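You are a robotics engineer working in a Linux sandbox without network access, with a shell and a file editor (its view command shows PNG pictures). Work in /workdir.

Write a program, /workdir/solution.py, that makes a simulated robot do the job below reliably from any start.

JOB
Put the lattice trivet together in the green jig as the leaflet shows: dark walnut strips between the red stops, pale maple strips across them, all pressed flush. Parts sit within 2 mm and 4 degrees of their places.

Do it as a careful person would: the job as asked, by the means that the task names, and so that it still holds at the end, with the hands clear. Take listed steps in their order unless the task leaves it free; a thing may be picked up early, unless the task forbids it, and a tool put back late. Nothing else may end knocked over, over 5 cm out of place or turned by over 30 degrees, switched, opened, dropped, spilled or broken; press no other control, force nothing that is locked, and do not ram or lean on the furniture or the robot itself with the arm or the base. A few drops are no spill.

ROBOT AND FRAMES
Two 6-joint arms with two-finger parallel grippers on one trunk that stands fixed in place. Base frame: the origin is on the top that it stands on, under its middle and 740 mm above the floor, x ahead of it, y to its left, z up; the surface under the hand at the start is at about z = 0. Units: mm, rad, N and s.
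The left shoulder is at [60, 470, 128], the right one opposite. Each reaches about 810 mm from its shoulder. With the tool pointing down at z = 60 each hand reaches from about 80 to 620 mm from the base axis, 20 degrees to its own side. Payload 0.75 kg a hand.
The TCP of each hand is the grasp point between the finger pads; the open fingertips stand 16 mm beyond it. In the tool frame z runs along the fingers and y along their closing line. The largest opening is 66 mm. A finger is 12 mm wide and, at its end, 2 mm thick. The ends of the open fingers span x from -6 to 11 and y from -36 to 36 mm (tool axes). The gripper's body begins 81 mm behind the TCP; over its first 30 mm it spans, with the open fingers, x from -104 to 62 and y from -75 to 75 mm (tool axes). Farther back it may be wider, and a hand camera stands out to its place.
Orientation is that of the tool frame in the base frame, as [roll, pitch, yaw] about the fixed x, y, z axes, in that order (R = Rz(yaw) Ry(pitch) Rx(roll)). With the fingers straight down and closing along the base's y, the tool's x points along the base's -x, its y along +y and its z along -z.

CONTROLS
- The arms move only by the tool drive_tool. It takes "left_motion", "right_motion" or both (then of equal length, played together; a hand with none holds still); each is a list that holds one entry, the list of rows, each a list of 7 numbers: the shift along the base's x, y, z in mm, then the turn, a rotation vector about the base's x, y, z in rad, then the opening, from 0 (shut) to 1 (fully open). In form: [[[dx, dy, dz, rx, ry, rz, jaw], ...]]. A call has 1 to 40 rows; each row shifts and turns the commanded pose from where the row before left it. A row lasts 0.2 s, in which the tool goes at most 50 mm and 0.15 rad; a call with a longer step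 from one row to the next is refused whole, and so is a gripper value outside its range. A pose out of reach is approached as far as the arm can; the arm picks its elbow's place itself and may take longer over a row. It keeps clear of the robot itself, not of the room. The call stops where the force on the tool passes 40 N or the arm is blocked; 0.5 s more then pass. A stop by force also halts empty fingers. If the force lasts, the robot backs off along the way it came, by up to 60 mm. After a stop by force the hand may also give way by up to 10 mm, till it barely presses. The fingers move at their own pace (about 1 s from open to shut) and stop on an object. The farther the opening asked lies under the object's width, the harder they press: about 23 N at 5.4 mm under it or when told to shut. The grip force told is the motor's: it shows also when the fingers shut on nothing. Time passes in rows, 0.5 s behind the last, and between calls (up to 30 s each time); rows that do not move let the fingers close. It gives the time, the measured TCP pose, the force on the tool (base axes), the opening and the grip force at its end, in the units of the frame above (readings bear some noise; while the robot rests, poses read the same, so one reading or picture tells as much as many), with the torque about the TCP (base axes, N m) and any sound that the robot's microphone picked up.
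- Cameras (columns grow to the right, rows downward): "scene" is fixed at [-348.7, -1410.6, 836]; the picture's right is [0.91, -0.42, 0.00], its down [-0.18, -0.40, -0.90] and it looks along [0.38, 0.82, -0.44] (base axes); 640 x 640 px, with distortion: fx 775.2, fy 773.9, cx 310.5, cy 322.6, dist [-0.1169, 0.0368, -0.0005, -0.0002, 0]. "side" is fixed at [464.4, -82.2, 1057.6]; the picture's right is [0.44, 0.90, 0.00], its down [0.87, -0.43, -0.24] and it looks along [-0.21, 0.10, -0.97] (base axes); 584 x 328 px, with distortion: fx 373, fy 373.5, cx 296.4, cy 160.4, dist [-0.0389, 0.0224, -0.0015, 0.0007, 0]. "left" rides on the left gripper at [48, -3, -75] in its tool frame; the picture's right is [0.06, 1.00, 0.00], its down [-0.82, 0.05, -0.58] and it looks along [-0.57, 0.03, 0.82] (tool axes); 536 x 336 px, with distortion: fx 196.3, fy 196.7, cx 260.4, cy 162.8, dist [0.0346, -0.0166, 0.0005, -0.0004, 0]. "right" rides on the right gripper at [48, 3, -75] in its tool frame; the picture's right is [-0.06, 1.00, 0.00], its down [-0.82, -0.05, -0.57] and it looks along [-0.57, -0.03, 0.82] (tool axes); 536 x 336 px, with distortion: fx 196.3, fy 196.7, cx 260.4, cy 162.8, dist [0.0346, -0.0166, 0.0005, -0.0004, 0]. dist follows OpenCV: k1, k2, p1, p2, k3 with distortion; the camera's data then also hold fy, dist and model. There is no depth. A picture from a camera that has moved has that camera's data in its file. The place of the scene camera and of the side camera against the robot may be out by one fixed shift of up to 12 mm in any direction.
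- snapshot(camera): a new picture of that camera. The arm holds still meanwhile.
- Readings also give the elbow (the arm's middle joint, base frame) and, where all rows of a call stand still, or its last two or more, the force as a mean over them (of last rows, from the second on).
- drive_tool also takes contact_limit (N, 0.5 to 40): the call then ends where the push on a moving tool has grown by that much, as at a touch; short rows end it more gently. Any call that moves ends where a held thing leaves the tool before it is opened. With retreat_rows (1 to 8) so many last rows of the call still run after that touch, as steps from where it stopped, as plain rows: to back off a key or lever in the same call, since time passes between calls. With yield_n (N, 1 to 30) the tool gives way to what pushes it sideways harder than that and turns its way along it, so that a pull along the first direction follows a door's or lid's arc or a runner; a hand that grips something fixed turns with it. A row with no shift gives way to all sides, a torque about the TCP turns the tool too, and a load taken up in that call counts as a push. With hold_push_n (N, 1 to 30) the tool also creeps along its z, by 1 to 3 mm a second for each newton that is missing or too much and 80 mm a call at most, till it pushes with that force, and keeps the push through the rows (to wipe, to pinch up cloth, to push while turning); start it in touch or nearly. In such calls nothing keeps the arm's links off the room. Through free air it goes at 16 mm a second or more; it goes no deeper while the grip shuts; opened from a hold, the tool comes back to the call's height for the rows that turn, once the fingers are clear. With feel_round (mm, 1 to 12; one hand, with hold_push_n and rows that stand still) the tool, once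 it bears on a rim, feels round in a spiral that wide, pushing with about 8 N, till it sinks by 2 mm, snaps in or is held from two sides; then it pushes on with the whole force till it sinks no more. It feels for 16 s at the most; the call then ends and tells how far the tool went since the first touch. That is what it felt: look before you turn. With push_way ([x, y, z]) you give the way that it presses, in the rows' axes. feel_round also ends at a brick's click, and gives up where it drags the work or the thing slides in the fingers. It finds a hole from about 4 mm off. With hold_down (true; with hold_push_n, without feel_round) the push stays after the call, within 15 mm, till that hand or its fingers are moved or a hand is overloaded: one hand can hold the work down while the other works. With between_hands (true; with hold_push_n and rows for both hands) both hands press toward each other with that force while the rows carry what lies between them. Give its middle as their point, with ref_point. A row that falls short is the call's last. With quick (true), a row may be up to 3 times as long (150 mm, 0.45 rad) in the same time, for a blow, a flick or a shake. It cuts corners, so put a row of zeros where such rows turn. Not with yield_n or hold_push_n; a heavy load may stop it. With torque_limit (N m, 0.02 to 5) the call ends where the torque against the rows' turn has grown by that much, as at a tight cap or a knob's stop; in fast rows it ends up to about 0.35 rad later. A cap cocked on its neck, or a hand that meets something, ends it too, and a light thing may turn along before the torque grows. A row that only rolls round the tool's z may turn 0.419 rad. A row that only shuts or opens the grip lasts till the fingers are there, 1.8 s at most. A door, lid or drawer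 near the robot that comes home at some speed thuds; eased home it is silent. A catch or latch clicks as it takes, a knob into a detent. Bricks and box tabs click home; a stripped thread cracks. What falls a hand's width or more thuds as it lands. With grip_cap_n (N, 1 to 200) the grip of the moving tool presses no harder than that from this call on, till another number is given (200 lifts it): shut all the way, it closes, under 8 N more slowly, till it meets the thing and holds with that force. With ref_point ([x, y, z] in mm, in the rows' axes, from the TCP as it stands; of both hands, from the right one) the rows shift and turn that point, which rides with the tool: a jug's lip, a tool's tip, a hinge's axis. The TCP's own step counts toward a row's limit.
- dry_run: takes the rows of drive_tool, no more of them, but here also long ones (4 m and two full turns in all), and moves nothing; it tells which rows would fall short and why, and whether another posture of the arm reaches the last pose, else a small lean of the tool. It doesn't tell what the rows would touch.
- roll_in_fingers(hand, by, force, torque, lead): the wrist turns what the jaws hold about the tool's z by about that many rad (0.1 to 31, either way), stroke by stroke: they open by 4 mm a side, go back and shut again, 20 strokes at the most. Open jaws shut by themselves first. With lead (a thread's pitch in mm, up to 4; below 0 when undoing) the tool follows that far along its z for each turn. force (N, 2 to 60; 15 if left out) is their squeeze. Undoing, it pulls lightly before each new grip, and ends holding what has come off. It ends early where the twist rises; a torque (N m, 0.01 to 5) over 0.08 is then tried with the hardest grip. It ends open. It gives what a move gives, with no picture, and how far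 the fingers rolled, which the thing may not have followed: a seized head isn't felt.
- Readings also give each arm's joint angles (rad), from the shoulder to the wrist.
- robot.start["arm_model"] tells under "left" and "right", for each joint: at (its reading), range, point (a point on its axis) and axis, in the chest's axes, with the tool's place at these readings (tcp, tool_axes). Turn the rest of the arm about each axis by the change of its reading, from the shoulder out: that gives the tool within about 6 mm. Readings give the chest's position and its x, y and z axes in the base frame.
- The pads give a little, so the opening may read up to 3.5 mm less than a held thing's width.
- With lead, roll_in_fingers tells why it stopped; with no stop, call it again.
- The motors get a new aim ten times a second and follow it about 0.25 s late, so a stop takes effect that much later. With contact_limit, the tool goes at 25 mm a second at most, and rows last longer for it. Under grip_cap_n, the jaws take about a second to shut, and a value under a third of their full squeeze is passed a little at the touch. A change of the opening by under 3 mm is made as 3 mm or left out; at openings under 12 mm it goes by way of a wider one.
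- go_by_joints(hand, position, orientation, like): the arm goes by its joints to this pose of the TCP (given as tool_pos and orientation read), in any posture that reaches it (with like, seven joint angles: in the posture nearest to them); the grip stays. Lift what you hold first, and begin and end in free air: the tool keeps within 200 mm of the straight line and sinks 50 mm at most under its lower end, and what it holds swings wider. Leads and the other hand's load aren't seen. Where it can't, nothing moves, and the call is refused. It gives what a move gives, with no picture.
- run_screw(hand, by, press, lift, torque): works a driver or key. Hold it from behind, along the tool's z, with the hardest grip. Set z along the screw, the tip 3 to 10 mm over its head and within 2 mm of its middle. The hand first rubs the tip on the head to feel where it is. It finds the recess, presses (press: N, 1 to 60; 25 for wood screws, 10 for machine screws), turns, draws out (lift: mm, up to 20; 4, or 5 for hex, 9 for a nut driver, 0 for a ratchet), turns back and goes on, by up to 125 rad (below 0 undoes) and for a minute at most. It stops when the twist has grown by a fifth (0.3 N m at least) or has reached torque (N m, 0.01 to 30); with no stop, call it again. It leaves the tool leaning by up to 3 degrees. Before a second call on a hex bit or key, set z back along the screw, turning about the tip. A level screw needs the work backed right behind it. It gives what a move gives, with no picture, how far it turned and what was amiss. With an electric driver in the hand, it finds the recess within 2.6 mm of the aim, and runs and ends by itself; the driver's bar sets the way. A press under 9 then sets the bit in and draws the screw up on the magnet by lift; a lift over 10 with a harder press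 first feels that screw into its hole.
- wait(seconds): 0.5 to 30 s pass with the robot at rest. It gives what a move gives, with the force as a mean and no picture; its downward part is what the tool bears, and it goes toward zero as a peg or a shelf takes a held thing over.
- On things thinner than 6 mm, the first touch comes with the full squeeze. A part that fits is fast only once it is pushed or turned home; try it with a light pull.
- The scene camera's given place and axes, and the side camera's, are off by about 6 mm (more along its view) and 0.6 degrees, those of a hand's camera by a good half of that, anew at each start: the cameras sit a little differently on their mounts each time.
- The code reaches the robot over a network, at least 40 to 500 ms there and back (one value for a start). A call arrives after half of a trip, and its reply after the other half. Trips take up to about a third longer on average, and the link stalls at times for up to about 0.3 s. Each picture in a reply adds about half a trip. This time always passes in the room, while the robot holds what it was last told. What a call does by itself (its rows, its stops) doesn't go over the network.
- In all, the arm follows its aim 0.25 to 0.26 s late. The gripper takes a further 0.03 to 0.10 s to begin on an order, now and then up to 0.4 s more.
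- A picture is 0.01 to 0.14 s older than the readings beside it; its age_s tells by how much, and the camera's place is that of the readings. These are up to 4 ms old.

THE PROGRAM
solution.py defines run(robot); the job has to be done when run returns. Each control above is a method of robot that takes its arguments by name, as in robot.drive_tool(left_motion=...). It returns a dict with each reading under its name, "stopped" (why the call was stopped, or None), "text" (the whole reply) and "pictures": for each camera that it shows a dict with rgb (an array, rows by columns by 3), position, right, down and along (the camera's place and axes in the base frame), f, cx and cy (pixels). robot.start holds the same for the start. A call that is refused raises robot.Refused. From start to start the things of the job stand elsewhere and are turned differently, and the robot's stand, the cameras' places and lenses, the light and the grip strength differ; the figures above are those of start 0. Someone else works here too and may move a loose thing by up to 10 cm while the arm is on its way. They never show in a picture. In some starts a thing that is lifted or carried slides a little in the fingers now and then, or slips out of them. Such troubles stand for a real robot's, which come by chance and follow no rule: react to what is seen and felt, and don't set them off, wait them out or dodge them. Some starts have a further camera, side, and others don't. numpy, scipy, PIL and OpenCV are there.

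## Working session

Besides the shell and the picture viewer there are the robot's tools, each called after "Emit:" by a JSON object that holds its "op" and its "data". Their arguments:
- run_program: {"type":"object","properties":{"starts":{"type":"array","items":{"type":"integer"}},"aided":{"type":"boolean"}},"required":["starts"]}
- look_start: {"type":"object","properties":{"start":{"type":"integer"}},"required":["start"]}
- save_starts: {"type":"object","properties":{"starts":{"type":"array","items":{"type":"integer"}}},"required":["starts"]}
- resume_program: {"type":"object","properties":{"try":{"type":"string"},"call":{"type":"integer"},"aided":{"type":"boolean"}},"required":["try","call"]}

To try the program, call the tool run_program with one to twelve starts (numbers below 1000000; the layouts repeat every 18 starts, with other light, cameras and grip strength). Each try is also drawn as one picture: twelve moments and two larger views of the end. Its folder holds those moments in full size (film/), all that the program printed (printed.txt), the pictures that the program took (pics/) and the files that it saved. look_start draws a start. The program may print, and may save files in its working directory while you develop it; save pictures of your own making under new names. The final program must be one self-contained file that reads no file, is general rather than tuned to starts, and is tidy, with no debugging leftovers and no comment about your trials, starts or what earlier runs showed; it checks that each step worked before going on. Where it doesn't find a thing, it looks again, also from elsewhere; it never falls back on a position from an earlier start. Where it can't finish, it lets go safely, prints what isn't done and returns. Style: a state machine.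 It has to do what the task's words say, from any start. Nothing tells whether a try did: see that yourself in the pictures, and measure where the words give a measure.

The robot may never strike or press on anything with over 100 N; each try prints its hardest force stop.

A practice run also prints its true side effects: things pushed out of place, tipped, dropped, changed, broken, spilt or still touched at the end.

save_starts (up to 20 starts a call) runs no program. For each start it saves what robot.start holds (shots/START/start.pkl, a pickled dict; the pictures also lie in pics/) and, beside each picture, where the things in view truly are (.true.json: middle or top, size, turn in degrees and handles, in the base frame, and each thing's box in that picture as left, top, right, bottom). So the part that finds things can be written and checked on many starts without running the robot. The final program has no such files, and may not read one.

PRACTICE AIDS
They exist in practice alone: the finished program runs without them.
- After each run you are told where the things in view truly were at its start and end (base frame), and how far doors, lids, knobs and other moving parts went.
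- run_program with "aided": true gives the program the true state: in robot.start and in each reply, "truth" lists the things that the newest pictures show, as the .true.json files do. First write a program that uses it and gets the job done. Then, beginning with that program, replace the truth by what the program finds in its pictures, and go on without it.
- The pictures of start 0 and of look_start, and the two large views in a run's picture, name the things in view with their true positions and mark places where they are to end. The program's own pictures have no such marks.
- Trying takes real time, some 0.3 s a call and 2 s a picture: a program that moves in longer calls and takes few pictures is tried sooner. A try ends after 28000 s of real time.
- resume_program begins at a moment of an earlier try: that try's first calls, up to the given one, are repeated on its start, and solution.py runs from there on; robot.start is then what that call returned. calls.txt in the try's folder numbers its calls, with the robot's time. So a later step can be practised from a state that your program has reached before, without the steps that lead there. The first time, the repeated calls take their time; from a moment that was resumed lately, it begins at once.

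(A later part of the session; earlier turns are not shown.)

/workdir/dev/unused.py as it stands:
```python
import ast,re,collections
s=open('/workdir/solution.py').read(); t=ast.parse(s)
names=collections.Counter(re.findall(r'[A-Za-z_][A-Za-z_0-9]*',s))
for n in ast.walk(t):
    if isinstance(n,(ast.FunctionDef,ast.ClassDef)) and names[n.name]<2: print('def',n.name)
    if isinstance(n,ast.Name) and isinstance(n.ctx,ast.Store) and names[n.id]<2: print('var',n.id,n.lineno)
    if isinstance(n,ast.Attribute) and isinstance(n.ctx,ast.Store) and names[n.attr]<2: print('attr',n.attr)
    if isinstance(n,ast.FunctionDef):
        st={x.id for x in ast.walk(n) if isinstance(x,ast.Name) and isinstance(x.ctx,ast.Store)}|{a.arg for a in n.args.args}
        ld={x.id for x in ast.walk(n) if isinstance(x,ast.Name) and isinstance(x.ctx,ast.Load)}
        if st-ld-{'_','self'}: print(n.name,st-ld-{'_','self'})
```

```bash
cd /workdir; ls; ls dev; cat dev/build.sh; grep -v "^      " runs/051_start451/log.txt | head -150
```

```text
__pycache__
dev
pics
runs
shots
solution.py
start0
tmp
an1.py
askew.pkl
build.sh
c412.pkl
cal0.py
cal1.py
cases.pkl
crop.py
dbg.py
ed.py
fallen_cases.pkl
fing.pkl
fing.py
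jigobs.pkl
kin.py
lf.sh
lg.sh
mos.py
mos2.py
old
old21
old28
p1.py
p2.py
p3.py
p4.py
p5.py
probe1.py
probe2.py
probe3.py
sh.py
t1.py
t10.py
t11.py
t12.py
t13.py
t2.py
t20.py
t21.py
t22.py
t23.py
t24.py
t25.py
t26.py
t27.py
t28.py
t29.py
t3.py
t30.py
t31.py
t32.py
t33.py
t34.py
t35.py
t36.py
t37.py
t38.py
t39.py
t4.py
t40.py
t41.py
t42.py
t43.py
t44.py
t45.py
t46.py
t47.py
t48.py
t49.py
t5.py
t50.py
t51.py
t52.py
t53.py
t54.py
t55.py
t56.py
t57.py
t58.py
t59.py
t6.py
t60.py
t61.py
t62.py
t63.py
t7.py
t8.py
t9.py
tips.sh
tr.py
unused.py
util.py
v32
v38
v47
v49
verify.py
zoom.py
#!/bin/bash
cd /workdir/dev
if [ "$1" = final ]; then cat p1.py p2.py p3.py p4.py p5.py | grep -v '#DBG' > ../solution.py
else cat p1.py p2.py p3.py p4.py p5.py dbg.py > ../solution.py; fi
python -m py_compile ../solution.py && wc -l ../solution.py
== CALIBRATE t=0 pic=0
   calib left 1 [-0.5  0.6 -1.2  1.2  0.5 -0.9] [374.4 -22.7  12. ] -0.1
   calib left 2 [-0.6  0.6 -1.2  1.3  0.5 -1. ] [374.3 -22.7  12. ] -0.0
   calib left 3 [-0.6  0.5 -1.1  1.3  0.3 -0.9] [374.2 -22.6  12. ] 0.0
   calib left 4 [-0.6  0.4 -0.8  1.3  0.2 -0.8] [374.  -22.5  12. ] 0.1
   calib right 1 [ 0.1 -0.   0.5 -1.6 -0.2 -2.8] [374.1 -22.5  12. ] 0.1
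   calib right 2 [ 0.   0.1  0.2 -1.4  0.  -2.7] [373.7 -22.5  12. ] 0.1
   calib right 3 [ 0.   0.1  0.4 -1.4  0.  -2.7] [373.4 -22.8  12. ] 0.0
   calib right 4 [ 0.   0.1  0.3 -1.4  0.  -2.7] [373.5 -22.6  12. ] 0.0
== SURVEY t=44.3 pic=8
== PLAN t=114.7 pic=21
   move left 2.2 long walnut strip in row -1 [341.2 286.    7.2] -1.6 [331.5 -22.6  21. ] -90.0 [-60.    0.   13.5] roll 0 way [[-32.0, 309.0], [-42.0, 240.0], [-42.0, 0.0]]
== GRIP t=119.2 pic=21
   grip [341.8 286.4   9.8] [ 20.    2.4 -75.8   0.3   0.4  -0.1]
   grip [341.6 286.7   9.8] [ -0.6   0.2 -22.7   0.1   0.2  -0.5]
   width 13.1 [ 0.3 -0.4  1.7  0.  -0.1 -0.1]
== CARRY t=128.1 pic=23
CARRY: stopped in row 7 (left hand): the held thing left the tool; the commanded pose is now the measured one
== RECOVER t=130.6 pic=23
   RECOVER left 0.0 [282.2 288.8  77.6] [ 1.4 -1.3  0.8]
== PLAN t=134.6 pic=23
== SURVEY t=134.6 pic=23
== PLAN t=137.3 pic=24
   move left 2.2 long walnut strip in row -1 [337.5 286.4   8. ] -0.8 [331.5 -22.6  21. ] -90.0 [-60.    0.   13.5] roll 0 way [[-36.0, 309.0], [-42.0, 240.0], [-42.0, 0.0]]
== GRIP t=137.3 pic=24
   grip [338.4 286.9   9.2] [ 20.7  -1.4 -80.6  -0.1   0.1  -0.2]
   grip [338.4 287.3  10. ] [  1.2   1.5 -23.4   0.1   0.2  -0.5]
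   width 13.1 [-0.7  0.6  0.9 -0.2  0.1  0.3]
== CARRY t=148.3 pic=26
   inhand [ 0.3  0.4  0.3  0.  -0.2 -0.3]
== SEAT t=160.0 pic=27
   inhand [ 0.  -0.2  0.2  0.1  0.1  0.1]
   hover [-2.4  0.2 -5.7 -2.5 -0.3 -8. ]
   hover [ 1.7 -0.4  1.3  1.7 -0.7  2.3]
   hover [-0.3 -2.4 -2.4 -0.3 -2.8 -3.3]
   hover [ 1.1 -1.9  1.8  1.1 -1.6  2.7]
   hover [ 1.2 -0.9  2.7  1.2 -0.3  4.1]
   hover [ 1.1 -0.3  1.5  1.1 -0.6  2.7]
   level 0 [ 1.4  0.1  2.3  1.4 -0.2  3.7] F [ 0.8 -0.9  2.6]
   pushed [-0.2  0.5 -0.9 -0.2  0.5 -0.4] F [ 2.8 -2.6  7.1]
   inhand [ 0.1 -0.2 -0.1 -0.  -0.   0.1]
   down 3 [-0.5 -0.2 -0.8 -0.5 -0.7  0.6] F [ 2.8 -2.6  7.1]
== PRESS t=183.2 pic=29
== CHECK t=183.2 pic=29
   check long walnut strip in row -1 [ 0.5  0.5 -0.6  0.5 -0.  -0.8]
== PLAN t=185.4 pic=30
   move left 2.4 long walnut strip in row +0 [405.  227.8   8.1] 1.9 [373.5 -22.6  21. ] -90.0 [-62.9   0.   13.8] roll 0 way [[32.0, 250.0], [12.0, 250.0], [0.0, 240.0], [0.0, -0.0]]
== GRIP t=185.4 pic=30
   grip [404.4 227.1   8.5] [ 35.4   3.8 -79.5   0.8   0.6   0. ]
   grip [405.9 227.1   9.9] [  7.5   0.2 -21.2  -0.3  -0.4  -0.2]
   width 13.1 [ 0.  -0.8  2.1 -0.1 -0.1  0. ]
== CARRY t=197.9 pic=32
   inhand [-0.3 -0.1  0.5  0.4 -0.3  0.1]
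== SEAT t=210.3 pic=33
   inhand [ 0.  -0.  -0.1 -0.1 -0.  -0. ]
   hover [-0.8  0.3 -3.6 -0.8  0.3 -4.2]
   hover [-0.3 -0.3 -1.1 -0.3 -0.5 -0.9]
   level 0 [0.8 0.6 3.4 0.8 0.4 4.6] F [ 1.1 -0.4  2.5]
   pushed [ 0.3  0.3 -0.1  0.3  0.1  0.3] F [-1.9  3.2  5. ]
   inhand [ 0.2 -0.1  0.1  0.   0.   0. ]
   down 3 [-0.4 -0.5 -0.4 -0.4 -0.4  0.5] F [-1.9  3.2  5. ]
== PRESS t=224.5 pic=35
== CHECK t=224.5 pic=35
   check long walnut strip in row +0 [ 0.6 -0.  -0.5  0.6  0.3 -0.5]
== PLAN t=226.9 pic=36
   move left 4.4 long walnut strip in row +1 [414.9 142.8  10.4] 1.4 [415.5 -22.5  21. ] -90.0 [-65.8   0.   13.5] roll 0 way [[41.0, 165.0], [41.0, 240.0], [12.0, 240.0], [12.0, 240.0], [42.0, 240.0], [42.0, -0.0]]
== GRIP t=226.9 pic=36
   grip [414.  142.2   8.8] [ 45.2   2.1 -73.3   0.3  -0.1  -0.5]
   grip [414.7 140.5   8.5] [  9.2   0.9 -20.5   0.3   0.4   0. ]
   width 13.1 [-0.3  1.3  1.6 -0.3 -0.   0.2]
== CARRY t=238.9 pic=38
   inhand [-0.2  0.2  0.4  0.4 -0.1 -0.3]
== SEAT t=253.3 pic=39
   inhand [ 0.1 -0.1  0.1 -0.   0.1  0.1]
   hover [1.6 1.  1.1 1.6 1.3 2.5]
   hover [-0.3 -0.7  1.  -0.3 -0.8  0.1]
   hover [ 0.  -0.8 -0.5 -0.  -0.9 -1.4]
   hover [ 0.4 -1.6  0.2  0.4 -1.3  0.2]
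   hover [-1.   1.3  0.6 -1.   2.3  0.6]
   hover [-1.4  0.7 -0.8 -1.4  1.3 -0.8]
   level 0 [0.5 0.4 0.9 0.5 0.6 2.1] F [ 0.8 -0.1  2.4]
   pushed [0.3 0.4 0.6 0.3 0.7 1.9] F [ 2.9 -3.2  8. ]
   inhand [-0.  -0.1  0.2  0.   0.   0. ]
   down 3 [ 0.3 -0.5  0.4  0.3 -0.2  1.8] F [ 2.9 -3.2  8. ]
== PRESS t=276.3 pic=41
   over [-0.3 -1.2 -0.4]
   pressed [-0.7  0.9 -0.1] F [-2.4 -2.6  6.9]
   pressed [-1.6  1.  -0.2] F [-1.4 -3.  10. ]
== CHECK t=295.8 pic=42
   check long walnut strip in row +1 [-1.   0.3  0.2 -1.  -0.2  0.3]
== PLAN t=301.3 pic=43
   move left 2.2 short walnut strip in row -2 [326.7 177.7   8.7] -2.2 [289.5 -22.6  21. ] -90.0 [-20.9   0.   13.8] roll 0 way [[-47.0, 200.0], [-84.0, 198.0], [-84.0, -0.0]]
== GRIP t=307.3 pic=43
   grip [326.5 175.8   8.4] [ 31.8  -1.6 -69.8  -0.5   0.1  -0.1]
   grip [326.7 176.1   9. ] [  2.5  -1.8 -26.2  -0.1  -0.6   0.2]
   width 13.1 [1.  1.6 0.6 0.4 0.1 0.4]
== CARRY t=317.0 pic=45
   inhand [-1.6  0.3  0.3 -0.2  0.1 -0.5]
== SEAT t=328.4 pic=46
   inhand [ 0.  -0.   0.1 -0.2  0.1  0.1]
   hover [ 2.3 -0.1 -0.3  2.3 -0.4  0.4]
   hover [ 0.7  0.8 -1.1  0.7  0.7 -0.9]
   hover [ 0.   0.2 -0.6  0.   0.2 -0.8]
   level 0 [ 0.9 -0.3 -0.7  0.9 -0.3 -0.7] F [-1.3  1.9  2. ]
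   pushed [ 0.8 -0.3 -1.   0.8 -0.3 -0.9] F [ 0.2  0.2 10.2]
   inhand [-0.1 -0.1  0.2  0.   0.4  0.1]
   down 3 [ 0.5 -1.6 -0.8  0.5 -1.7 -1. ] F [ 0.2  0.2 10.2]
   tipz 16.8 width 28.1
   slid 5 [ 8.6 -1.3  0.3] F [-6.1  7.9  1.4]
== PRESS t=351.2 pic=48
== CHECK t=351.2 pic=48
   check short walnut strip in row -2 [ 0.1 -0.3 -0.8  0.1 -0.5 -0.6]
== PLAN t=353.6 pic=49
   move left 12.5 short walnut strip in row +2 [430.4 340.    7.3] 10.9 [457.5 -22.5  21. ] -90.0 [-23.8   0.   13.5] roll 0 way [[57.0, 363.0], [54.0, 363.0], [54.0, 198.0], [84.0, 198.0], [84.0, 0.0]]
== GRIP t=353.6 pic=49
   grip [432.  341.3  10.7] [ 45.9   9.9 -69.9   0.6   0.5  -0.3]
   grip [432.1 341.4  10.1] [ 10.3   1.6 -21.3  -0.2   0.   -0.1]
   width 13.1 [-1.6 -0.4  0.4 -0.2  0.3 -0.4]
== CARRY t=367.5 pic=51
   inhand [ 1.2 -0.  -0.1  0.4  0.1  0.1]
== SEAT t=380.3 pic=52
   inhand [-0.  -0.   0.1  0.2 -0.2 -0.1]
   hover [-0.3  0.  -2.3 -0.3 -0.3 -2.8]
   hover [ 1.3  1.7 -1.6  1.3  1.5 -1.3]
   hover [ 0.4 -2.  -3.3  0.4 -1.7 -4.1]
   hover [1.1 0.2 1.9 1.  0.7 2.2]
   hover [0.8 0.7 0.1 0.8 0.5 0.5]
   hover [0.7 0.4 0.1 0.7 0.  0.4]
   level 0 [ 0.4 -0.1 -1.   0.4  0.4 -0.7] F [ 4.2 -3.   3.6]
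   pushed [ 0.5  0.  -1.3  0.5  0.5 -0.7] F [-4.6  6.3  9.7]
   inhand [ 0.  -0.   0.2 -0.   0.3 -0.1]
   down 3 [ 0.1 -0.1 -0.9  0.1  0.9 -0.6] F [-4.6  6.3  9.7]
   tipz 18.1 width 28.1
   slid 5 [-7.5  1.9 -3. ] F [10.4 -9.  -0.8]
== PRESS t=409.1 pic=54
== CHECK t=409.1 pic=54
   check long walnut strip in row -1 [ 0.5  0.5 -0.8  0.5 -0.  -0.3]
   check short walnut strip in row -2 [-0.  -0.5 -0.4 -0.  -0.7 -0.2]
   check long walnut strip in row +1 [ 0.1  0.  -0.4  0.1  0.  -0.3]
   check long walnut strip in row +0 [ 0.3  0.  -0.1  0.3 -0.2 -0.9]
   check short walnut strip in row +2 [-0.2  0.5 -0.4 -0.2  0.6 -0. ]
== PLAN t=411.9 pic=55
   move right 1.1 long maple strip in row -1 [ 374.3 -290.6    8.1] 0.3 [373.6 -64.6  21. ] 0.0 [-60.    0.   13.5] roll 0 way [[1.0, -268.0], [0.0, -136.0], [0.0, -42.0]]
== GRIP t=418.4 pic=55
   grip [ 374.1 -290.1    8. ] [ 18.3  -0.2 -76.2   0.3   0.1   0.1]
   grip [ 371.2 -290.8    7.4] [ -1.4  -0.3 -25.8   0.1   0.2   0.3]
   width 13.1 [ 0.2 -0.4  0.7 -0.1  0.   0. ]
== CARRY t=427.3 pic=57
   inhand [ 0.3 -0.1  0.2 -0.7 -0.3  0.1]
== SEAT t=434.9 pic=58
```

```bash
cd /workdir; grep -v "^      " runs/051_start451/log.txt | sed -n '150,330p'; grep -n "def is_seated" -A45 dev/p5.py
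```

```text
== SEAT t=434.9 pic=58
   inhand [ 0.   0.1  0.1 -0.8  0.   0. ]
   hover [2.2 0.9 0.7 2.2 1.  0.5]
   hover [ 0.8 -0.4 -1.2  0.8 -0.2 -1.5]
   level 14 [ 1.6  1.8 16.8  1.6  1.4 17.4] F [ 0.3 -0.9  4.3]
   level 5 [ 1.8  1.5 15.6  1.8  1.4 16.4] F [-0.8 -1.6 16.2]
   pushed [-0.4 -0.2  8.2 -0.4 -0.5  6.8] F [-1.  -1.5  0.7]
   inhand [-0.1 -0.1 -1.   0.  -0.9  0.1]
   down 4 [ 0.2 -0.4  7.6  0.2 -0.3  9.7] F [-1.  -1.5  0.7]
   inhand [ 0.   0.1  0.1 -1.2 -0.  -0. ]
   hover [-0.1  0.5 -0.4 -0.1  1.7 -0.8]
   hover [1.  0.  0.1 1.  0.8 0.6]
   hover [ 1.1 -0.5  1.4  1.1 -0.6  1.6]
   hover [ 0.6 -0.6  0.2  0.6 -0.7  0.1]
   hover [ 2.  -0.8  0.1  2.  -0.9  0.6]
   hover [-0.2 -0.1  0.1 -0.2  0.2 -0.9]
   level 14 [ 0.7  0.6 15.6  0.7  0.6 16.1] F [0.9 0.7 2.8]
   level 5 [1.5 0.7 6.9 1.5 0.8 7.4] F [ 0.5 -0.1  4.1]
   pushed [1.1 0.8 6.1 1.1 0.9 5.9] F [-2.6 -5.   8.3]
   inhand [ 0.1  0.2  2.5 -0.   2.3 -0.2]
   down 4 [ 0.4  0.8  7.8  0.2  0.2 -0. ] F [-2.6 -5.   8.3]
   inhand [-0.   0.1  0.3 -0.6  0.  -0. ]
   hover [-2.7  1.6 -0.8 -2.7  1.7 -1.8]
   hover [-1.5 -1.8 -1.6 -1.5 -1.5 -1.6]
   hover [-0.4  1.8  2.3 -0.4  1.5  2.1]
   hover [1.1 0.2 1.3 1.1 0.2 1. ]
   hover [ 0.5  0.3  0.1  0.5 -0.   0.9]
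   level 14 [-0.1  0.8 14.3 -0.1  1.7 14.6] F [-0.1  0.5  1.6]
   level 5 [-1.   0.5  7.5 -1.   1.4  7.1] F [-2.5 -3.1  2.1]
   pushed [-1.   0.5  7.3 -1.   1.4  6.9] F [-1.4 -2.5  7.3]
   inhand [ 0.  -0.  -0.2  0.  -0.1  0. ]
   down 4 [-2.1  0.4  7.4 -2.1  0.   8.6] F [-1.4 -2.5  7.3]
   inhand [ 0.   0.  -0.  -0.4 -0.  -0. ]
   hover [ 1.4 -1.1  1.6  1.4 -0.3  2.3]
   hover [-0.4 -1.1 -0.2 -0.4 -1.  -1.4]
   hover [ 0.8 -0.5 -0.4  0.7 -0.7  0.3]
   hover [-1.2  0.2 -0.4 -1.2 -0.5 -1.6]
   hover [ 0.9 -0.1  0.6  0.9  0.7  1.3]
   level 14 [ 0.   0.7 14.7  0.   1.1 14.5] F [0.4 0.1 2.6]
   level 5 [0.4 1.2 8.2 0.4 1.1 8.5] F [-0.5  0.   3.4]
   pushed [0.4 0.9 7.  0.4 0.9 7.2] F [1.9 3.1 9.1]
   inhand [-0.  -0.   0.8  0.   0.8  0. ]
   down 4 [-0.2  0.9  7.4 -0.2 -0.3  5.7] F [1.9 3.1 9.1]
   move right 9.1 None [374.  -63.1  47.2] -0.1 [ 313.7 -227.6    9. ] 0.0 [-60.1   0.4  13.7] roll 0 way [[0.0, -41.0], [0.0, -136.0], [-60.0, -205.0]]
The long maple strip in row -1 does not go in.
== CARRY t=509.3 pic=66
== SET_ASIDE t=516.0 pic=66
== PLAN t=524.8 pic=66
== CHECK t=524.8 pic=66
   check long walnut strip in row -1 [-0.8 -0.1 -0.9 -0.8  0.1  0.3]
   check short walnut strip in row -2 None
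   check long walnut strip in row +1 [-0.2 -0.3 -0.9 -0.2  0.1 -0.1]
   check long walnut strip in row +0 [-0.4 -0.6 -1.5 -0.4 -0.2  0.4]
   check short walnut strip in row +2 None
== PLAN t=530.7 pic=67
== CHECK t=530.7 pic=67
   check short walnut strip in row +2 [ 0.   0.4 -0.1  0.   0.2 -0.2]
   check short walnut strip in row -2 [-0.5  1.7  1.1 -1.1 14.2  0.6]
   check short walnut strip in row -2 None
   check short walnut strip in row -2 [-8.9  2.2 -7.7 -9.8 13.6  1.7]
   check short walnut strip in row -2 [ 0.6 -0.1 -2.1  0.5  1.7 -6.5]
The short walnut strip in row -2 is not in its place.
== PLAN t=564.0 pic=71
   move right 1.0 short walnut strip in row -2 [281.6 -23.4  21.8] 95.8 [289.5 -22.6  21. ] 90.0 [-18.    0.   13.5] roll 0 way [[-92.0, -1.0], [-84.0, -0.0]]
== GRIP t=564.0 pic=71
   grip [281.6 -23.2  21.5] [ -0.1  20.8 -71.6   0.4  -0.6   0.3]
   grip [281.7 -23.2  21.5] [ -3.    1.6 -28.    0.1  -0.1   0.2]
   width 13.3 [-0.6  1.9  1.3  0.4 -0.2  0.1]
== CARRY t=577.0 pic=73
   inhand [-2.6  0.1 -0.4  0.5 -0.1 -0.3]
== SEAT t=581.0 pic=74
   inhand [-1.  -0.  -0.1  0.2 -2.2  0.1]
   hover [ 1.8 -0.2  0.7  1.8  0.6  1.3]
   hover [-1.9  1.4 -2.2 -1.9  1.7 -3.3]
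   hover [ 1.4 -0.9  1.2  1.4 -0.7  1.7]
   hover [ 0.1 -1.4  0.9  0.1 -1.3  0.9]
   hover [ 0.  -0.7 -0.1  0.  -0.6 -0.3]
   hover [-0.5  0.3 -0.2 -0.5  0.5  0.7]
   level 0 [ 1.2 -0.4  2.1  1.2 -0.2  2.5] F [-3.8 -6.8  0. ]
   pushed [ 1.2 -0.3 -0.4  1.2 -0.1 -0. ] F [0.2 0.2 6.8]
   inhand [ 0.2 -0.1  0.1 -0.   0.4  0.2]
   down 3 [-0.5  0.3  0.1 -0.5  0.2 -0.3] F [0.2 0.2 6.8]
   tipz 17.2 width 28.3
   slid 5 [8.6 1.8 0.2] F [-5.7 -6.5 -0.5]
== PRESS t=609.0 pic=76
== CHECK t=609.0 pic=76
   check long walnut strip in row -1 [-0.7 -0.1 -1.4 -0.7  0.2  0.3]
   check short walnut strip in row -2 [-0.1 -0.5 -0.7 -0.1 -0.8 -0. ]
   check long walnut strip in row +1 [-0.2 -0.4 -1.1 -0.2  0.1 -0.2]
   check long walnut strip in row +0 [-0.4 -0.3 -1.  -0.4 -0.1  0.3]
   check short walnut strip in row +2 [-0.   0.2 -0.4 -0.   0.4 -0.1]
== PLAN t=611.1 pic=77
   move right 0.9 long maple strip in row -1 [ 313.7 -227.6    9. ] 0.0 [373.6 -64.6  21. ] 0.0 [-60.    0.   13.5] roll 0 way [[-60.0, -205.0], [0.0, -136.0], [0.0, -42.0]]
== GRIP t=611.1 pic=77
   grip [ 316.8 -226.9    9. ] [ 20.7   1.3 -83.   -0.6   0.9  -0.7]
   grip [ 317.7 -225.7    7.6] [  1.    0.3 -21.8  -0.1   0.1  -0.4]
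   width 13.1 [ 1.9 -0.1 -0.1 -0.1 -0.4  0.4]
== CARRY t=623.8 pic=79
   inhand [-1.6  0.4 -0.2 -1.1 -1.  -0.4]
== SEAT t=630.8 pic=80
   inhand [ 0.1 -0.3  4.7 -0.5  3.3  0.4]
   hover [-0.2 -0.1 -1.  -0.2  1.  -2.2]
   hover [ 1.  -0.6 -0.9  1.   0.1 -1.2]
   hover [0.4 1.7 1.3 0.4 2.  1.6]
   hover [-1.3 -1.  -2.2 -1.3 -1.3 -3.4]
   hover [0.4 1.5 0.8 0.4 1.2 0.8]
   hover [ 0.3 -0.4  0.5  0.3 -0.7  0.4]
   level 14 [ 0.4  0.9 16.   0.4  1.2 16.3] F [ 0.5 -0.4  3.5]
   level 5 [0.3 1.1 7.6 0.3 1.5 7.9] F [-0.1 -0.1  3.7]
   pushed [-0.7 -0.7  3.1 -0.7 -0.4  2.3] F [-1.  -1.4  2.2]
   pushed [-0.9 -0.2  1.4 -0.9  0.2  0.6] F [0.4 0.4 8.4]
   pushed [-1.1  0.2 -1.  -1.2  0.6 -2.2] F [ 2.6  4.4 14.4]
   inhand [-0.1 -0.2 -0.7  0.  -0.6  0.2]
   down 4 [-0.1  0.3 -1.4 -0.1 -0.5 -2.5] F [ 2.6  4.4 14.4]
== PRESS t=657.9 pic=82
   over [-1.4 -0.8 -0.1]
   pressed [-0.1  0.4  1. ] F [-0.1  0.7 10.5]
   pressed [-0.1  0.4  0.9] F [ 5.3  6.8 16.9]
== CHECK t=670.4 pic=83
   check long maple strip in row -1 [-0.  -0.  -1.6 -0.  -0.3 -0.4]
== PLAN t=672.9 pic=84
   move right 2.4 long maple strip in row +0 [ 234.9 -165.9    6.2] -10.0 [373.5 -22.6  21. ] 0.0 [-62.9   0.   13.8] roll 0 way [[-139.0, -143.0], [-139.0, -154.0], [0.0, -136.0], [0.0, -0.0]]
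== GRIP t=672.9 pic=84
   grip [ 234.3 -165.4    8.4] [ 31.3  -4.9 -73.2  -0.4   0.2  -0.2]
   grip [ 234.  -165.4    8.6] [  2.1   0.6 -25.1  -0.2  -0.3   0.2]
   width 13.1 [-0.2 -0.4  0.2  0.  -0.  -0.1]
== CARRY t=683.1 pic=86
   inhand [ 0.5 -0.4 -0.1 -0.1 -0.1  0.3]
== SEAT t=691.7 pic=87
   inhand [ 0.   0.  -0.3 -0.1  0.2  0. ]
   hover [ 0.8 -0.6  0.4  0.8 -0.2 -0.5]
   level 14 [ 0.1  0.1 13.9  0.1  0.5 14. ] F [ 0.9 -0.1  1.8]
   level 5 [-0.2  0.2  4.9 -0.2  0.3  5.4] F [1.2 0.7 2.3]
   pushed [-0.  -0.3  1.3 -0.   0.2  1.8] F [2.9 3.8 6.4]
   pushed [-0.3 -0.  -1.1 -0.3  0.5 -1. ] F [ 3.1  5.6 12.4]
   pushed [-0.3 -0.  -1.1 -0.3  0.5 -1. ] F [ 0.8  2.5 16.4]
   inhand [-0.2  0.  -0.1  0.  -0.1  0. ]
   down 4 [ 0.4 -0.2 -1.1  0.4 -0.2 -0.7] F [ 0.8  2.5 16.4]
== PRESS t=707.7 pic=89
   over [-1.8 -0.2 -4.3]
   pressed [-1.3  1.6  1.5] F [ 1.4  2.1 10.6]
   pressed [-1.3  1.7  1.3] F [ 2.6  1.9 17.9]
== CHECK t=720.0 pic=90
   check long maple strip in row +0 [ 0.4 -0.1 -2.3  0.4  0.  -0.6]
== PLAN t=722.5 pic=91
   move right 5.9 long maple strip in row +1 [ 362.3 -323.1    7.3] 0.3 [373.5  19.4  21. ] 0.0 [-65.8   0.   13.5] roll 0 way [[-11.0, -301.0], [0.0, -136.0], [0.0, 42.0]]
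== GRIP t=722.5 pic=91
   grip [ 360.6 -323.     8.8] [ 13.3 -38.  -71.1  -1.    1.3  -0.3]
   grip [ 357.9 -321.9    7.3] [  8.6  -0.6 -21.7   0.   -0.3  -0.2]
   width 13.1 [ 0.3 -0.2  2.2 -0.3 -0.3  0.4]
== CARRY t=732.8 pic=93
   inhand [-0.4  0.2 -0.5 -0.6 -0.2  0.1]
   move right 11.6 None [ 376.2 -161.3   68.5] -0.4 [213.6 -82.6   9. ] 90.0 [-66.1   0.1  10.9] roll 0 way [[3.0, -139.0], [3.0, -240.0], [-160.0, -240.0], [-160.0, -60.0]]
The strip has shifted in the fingers.
== CARRY t=738.0 pic=94
== SET_ASIDE t=750.9 pic=94
== PLAN t=759.9 pic=94
== CHECK t=759.9 pic=94
   check long maple strip in row -1 [ 0.2 -0.  -1.1  0.2  0.1 -0.4]
   check long maple strip in row +0 [ 0.  -0.2 -0.3  0.   0.1 -0.2]
== PLAN t=765.7 pic=95
   move left 4.3 long maple strip in row +1 [213.6 -82.6   9. ] -90.0 [373.5  19.4  21. ] 0.0 [-62.9   0.   13.8] roll 0 way [[-160.0, -60.0], [-160.0, 240.0], [0.0, 240.0], [0.0, 42.0]]
== GRIP t=770.8 pic=95
   grip [213.1 -81.8   8.2] [  0.7 -29.5 -71.6  -0.5  -0.1   0.7]
   grip [212.8 -82.3   7.7] [ -0.4  -6.4 -25.3   0.   -0.2  -0.5]
   width 13.1 [ 0.   0.1 -0.   0.1  0.4  0.4]
== CARRY t=782.3 pic=97
   inhand [ 0.7  0.1  0.1  0.6 -0.5 -0.3]
== SEAT t=797.1 pic=98
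   inhand [ 0.2  0.2 -0.5  0.2  0.4 -0.1]
   hover [ 0.6  0.5 -0.   0.6  2.  -0.6]
   hover [-1.1  0.7 -2.3 -1.1  0.8 -2.7]
   hover [0.  0.3 0.5 0.  0.3 0.5]
   level 14 [ 0.4  0.  14.7  0.4 -0.7 15.2] F [ 0.4 -0.3  2.2]
   level 5 [ 0.8 -0.1  6.6  0.8 -0.7  7.3] F [0.3 0.1 3.2]
   pushed [0.4 1.1 1.8 0.4 0.8 1.6] F [ 1.7 -1.3  4.3]
   pushed [ 0.4  0.4 -1.5  0.4 -0.2 -1.7] F [ 3.3 -4.9  9.8]
   pushed [ 0.4  0.4 -1.4  0.4  0.1 -1.9] F [-1.2  4.5 17. ]
   inhand [-0.1 -0.1 -0.6  0.  -0.5  0.1]
   down 4 [ 0.2 -0.  -1.4  0.2  0.1 -0.6] F [-1.2  4.5 17. ]
== PRESS t=818.0 pic=100
191:def is_seated(strip, goal, slack):
192-    """Whether a strip has gone so far into its slot that pressing will do the rest; slack widens the slot."""
193-    along, across, up = strip.miss(goal).T
194-    # A maple strip that is half way down is held and guided by its notches, and would lift the walnut strips
195-    # if it were pulled out.  Where its near end seems to lie too deep, its far end seems too high as well.
196-    leeway, proud = (1.6, (2.2, 5)) if strip.wood == WALNUT else (4, (5, 4.8 + abs(up[0]) + 2 * slack))
197-    return (up < proud).all() and abs(across).max() < 1.6 + slack and abs(along).max() < leeway + slack
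198-
199-
200-def press_points(strip):
201-    """The points on a strip's top where it is pressed: toward its near end and toward its far end."""
202-    place = GRIP_PLACES[strip.length][0]
203-    return apply(strip.pose, [(x, 0, HEIGHT / 2) for x in (-place, place)])
204-
205-
206-class State(Enum):
207-    CALIBRATE = auto()
208-    SURVEY = auto()
209-    PLAN = auto()
210-    GRIP = auto()
211-    SHOVE = auto()
212-    CARRY = auto()
213-    SET_ASIDE = auto()
214-    SEAT = auto()
215-    PRESS = auto()
216-    CHECK = auto()
217-    RECOVER = auto()
218-    GIVE_UP = auto()
219-    FINISH = auto()
220-    END = auto()
221-
222-
223-class Job:
224-    """The state machine.  Each state is a method that returns the next state."""
225-
226-    def __init__(self, robot):
227-        self.robot = robot
228-        self.arms = [Arm(robot, "left"), Arm(robot, "right")]
229-        self.bench = Bench(self.arms)
230-        self.active = None      # the arm that is not at its rest
231-        self.move = None        # the move in hand
232-        self.held = None        # the strip in the fingers, in the tool frame
233-        self.lost = []          # strips to be looked for, where they were last
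234-        self.slot = None        # the slot to be pressed, and the points at which
235-        self.presses = []
236-        self.unchecked = []     # filled slots that have to be looked at
```

```bash
cd /workdir; dev/build.sh final; awk 'length>120' solution.py | head; python dev/unused.py; grep -n -i "DBG\|debug\|truth\|open(" solution.py | head; mkdir -p dev/v52; cp solution.py dev/p?.py dev/v52/; md5sum solution.py; diff solution.py dev/v49/solution.py
```

```text
1892 ../solution.py
def __str__
def survey
def shove
def seat
def recover
def give_up
def finish
1625:    def reopen(self, slot, strip):
1830:            return self.reopen(slot, None)
1846:        return self.reopen(slot, max(astray, key=lambda strip: strip.shown * strip.support ** 4, default=None))
6812c76099fca118f002993ff7d7ecb3  solution.py
1372,1374c1372,1374
<     # A maple strip that is half way down is held and guided by its notches, and would lift the walnut strips
<     # if it were pulled out.  Where its near end seems to lie too deep, its far end seems too high as well.
<     leeway, proud = (1.6, (2.2, 5)) if strip.wood == WALNUT else (4, (5, 4.8 + abs(up[0]) + 2 * slack))
---
>     # A maple strip that is half way down is held and guided by its notches.
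>     # Where its near end seems to lie too deep, its far end seems too high as well.
>     leeway, proud = (1.6, (2.2, 5)) if strip.wood == WALNUT else (4, (5, 3.6 + abs(up[0])))
```

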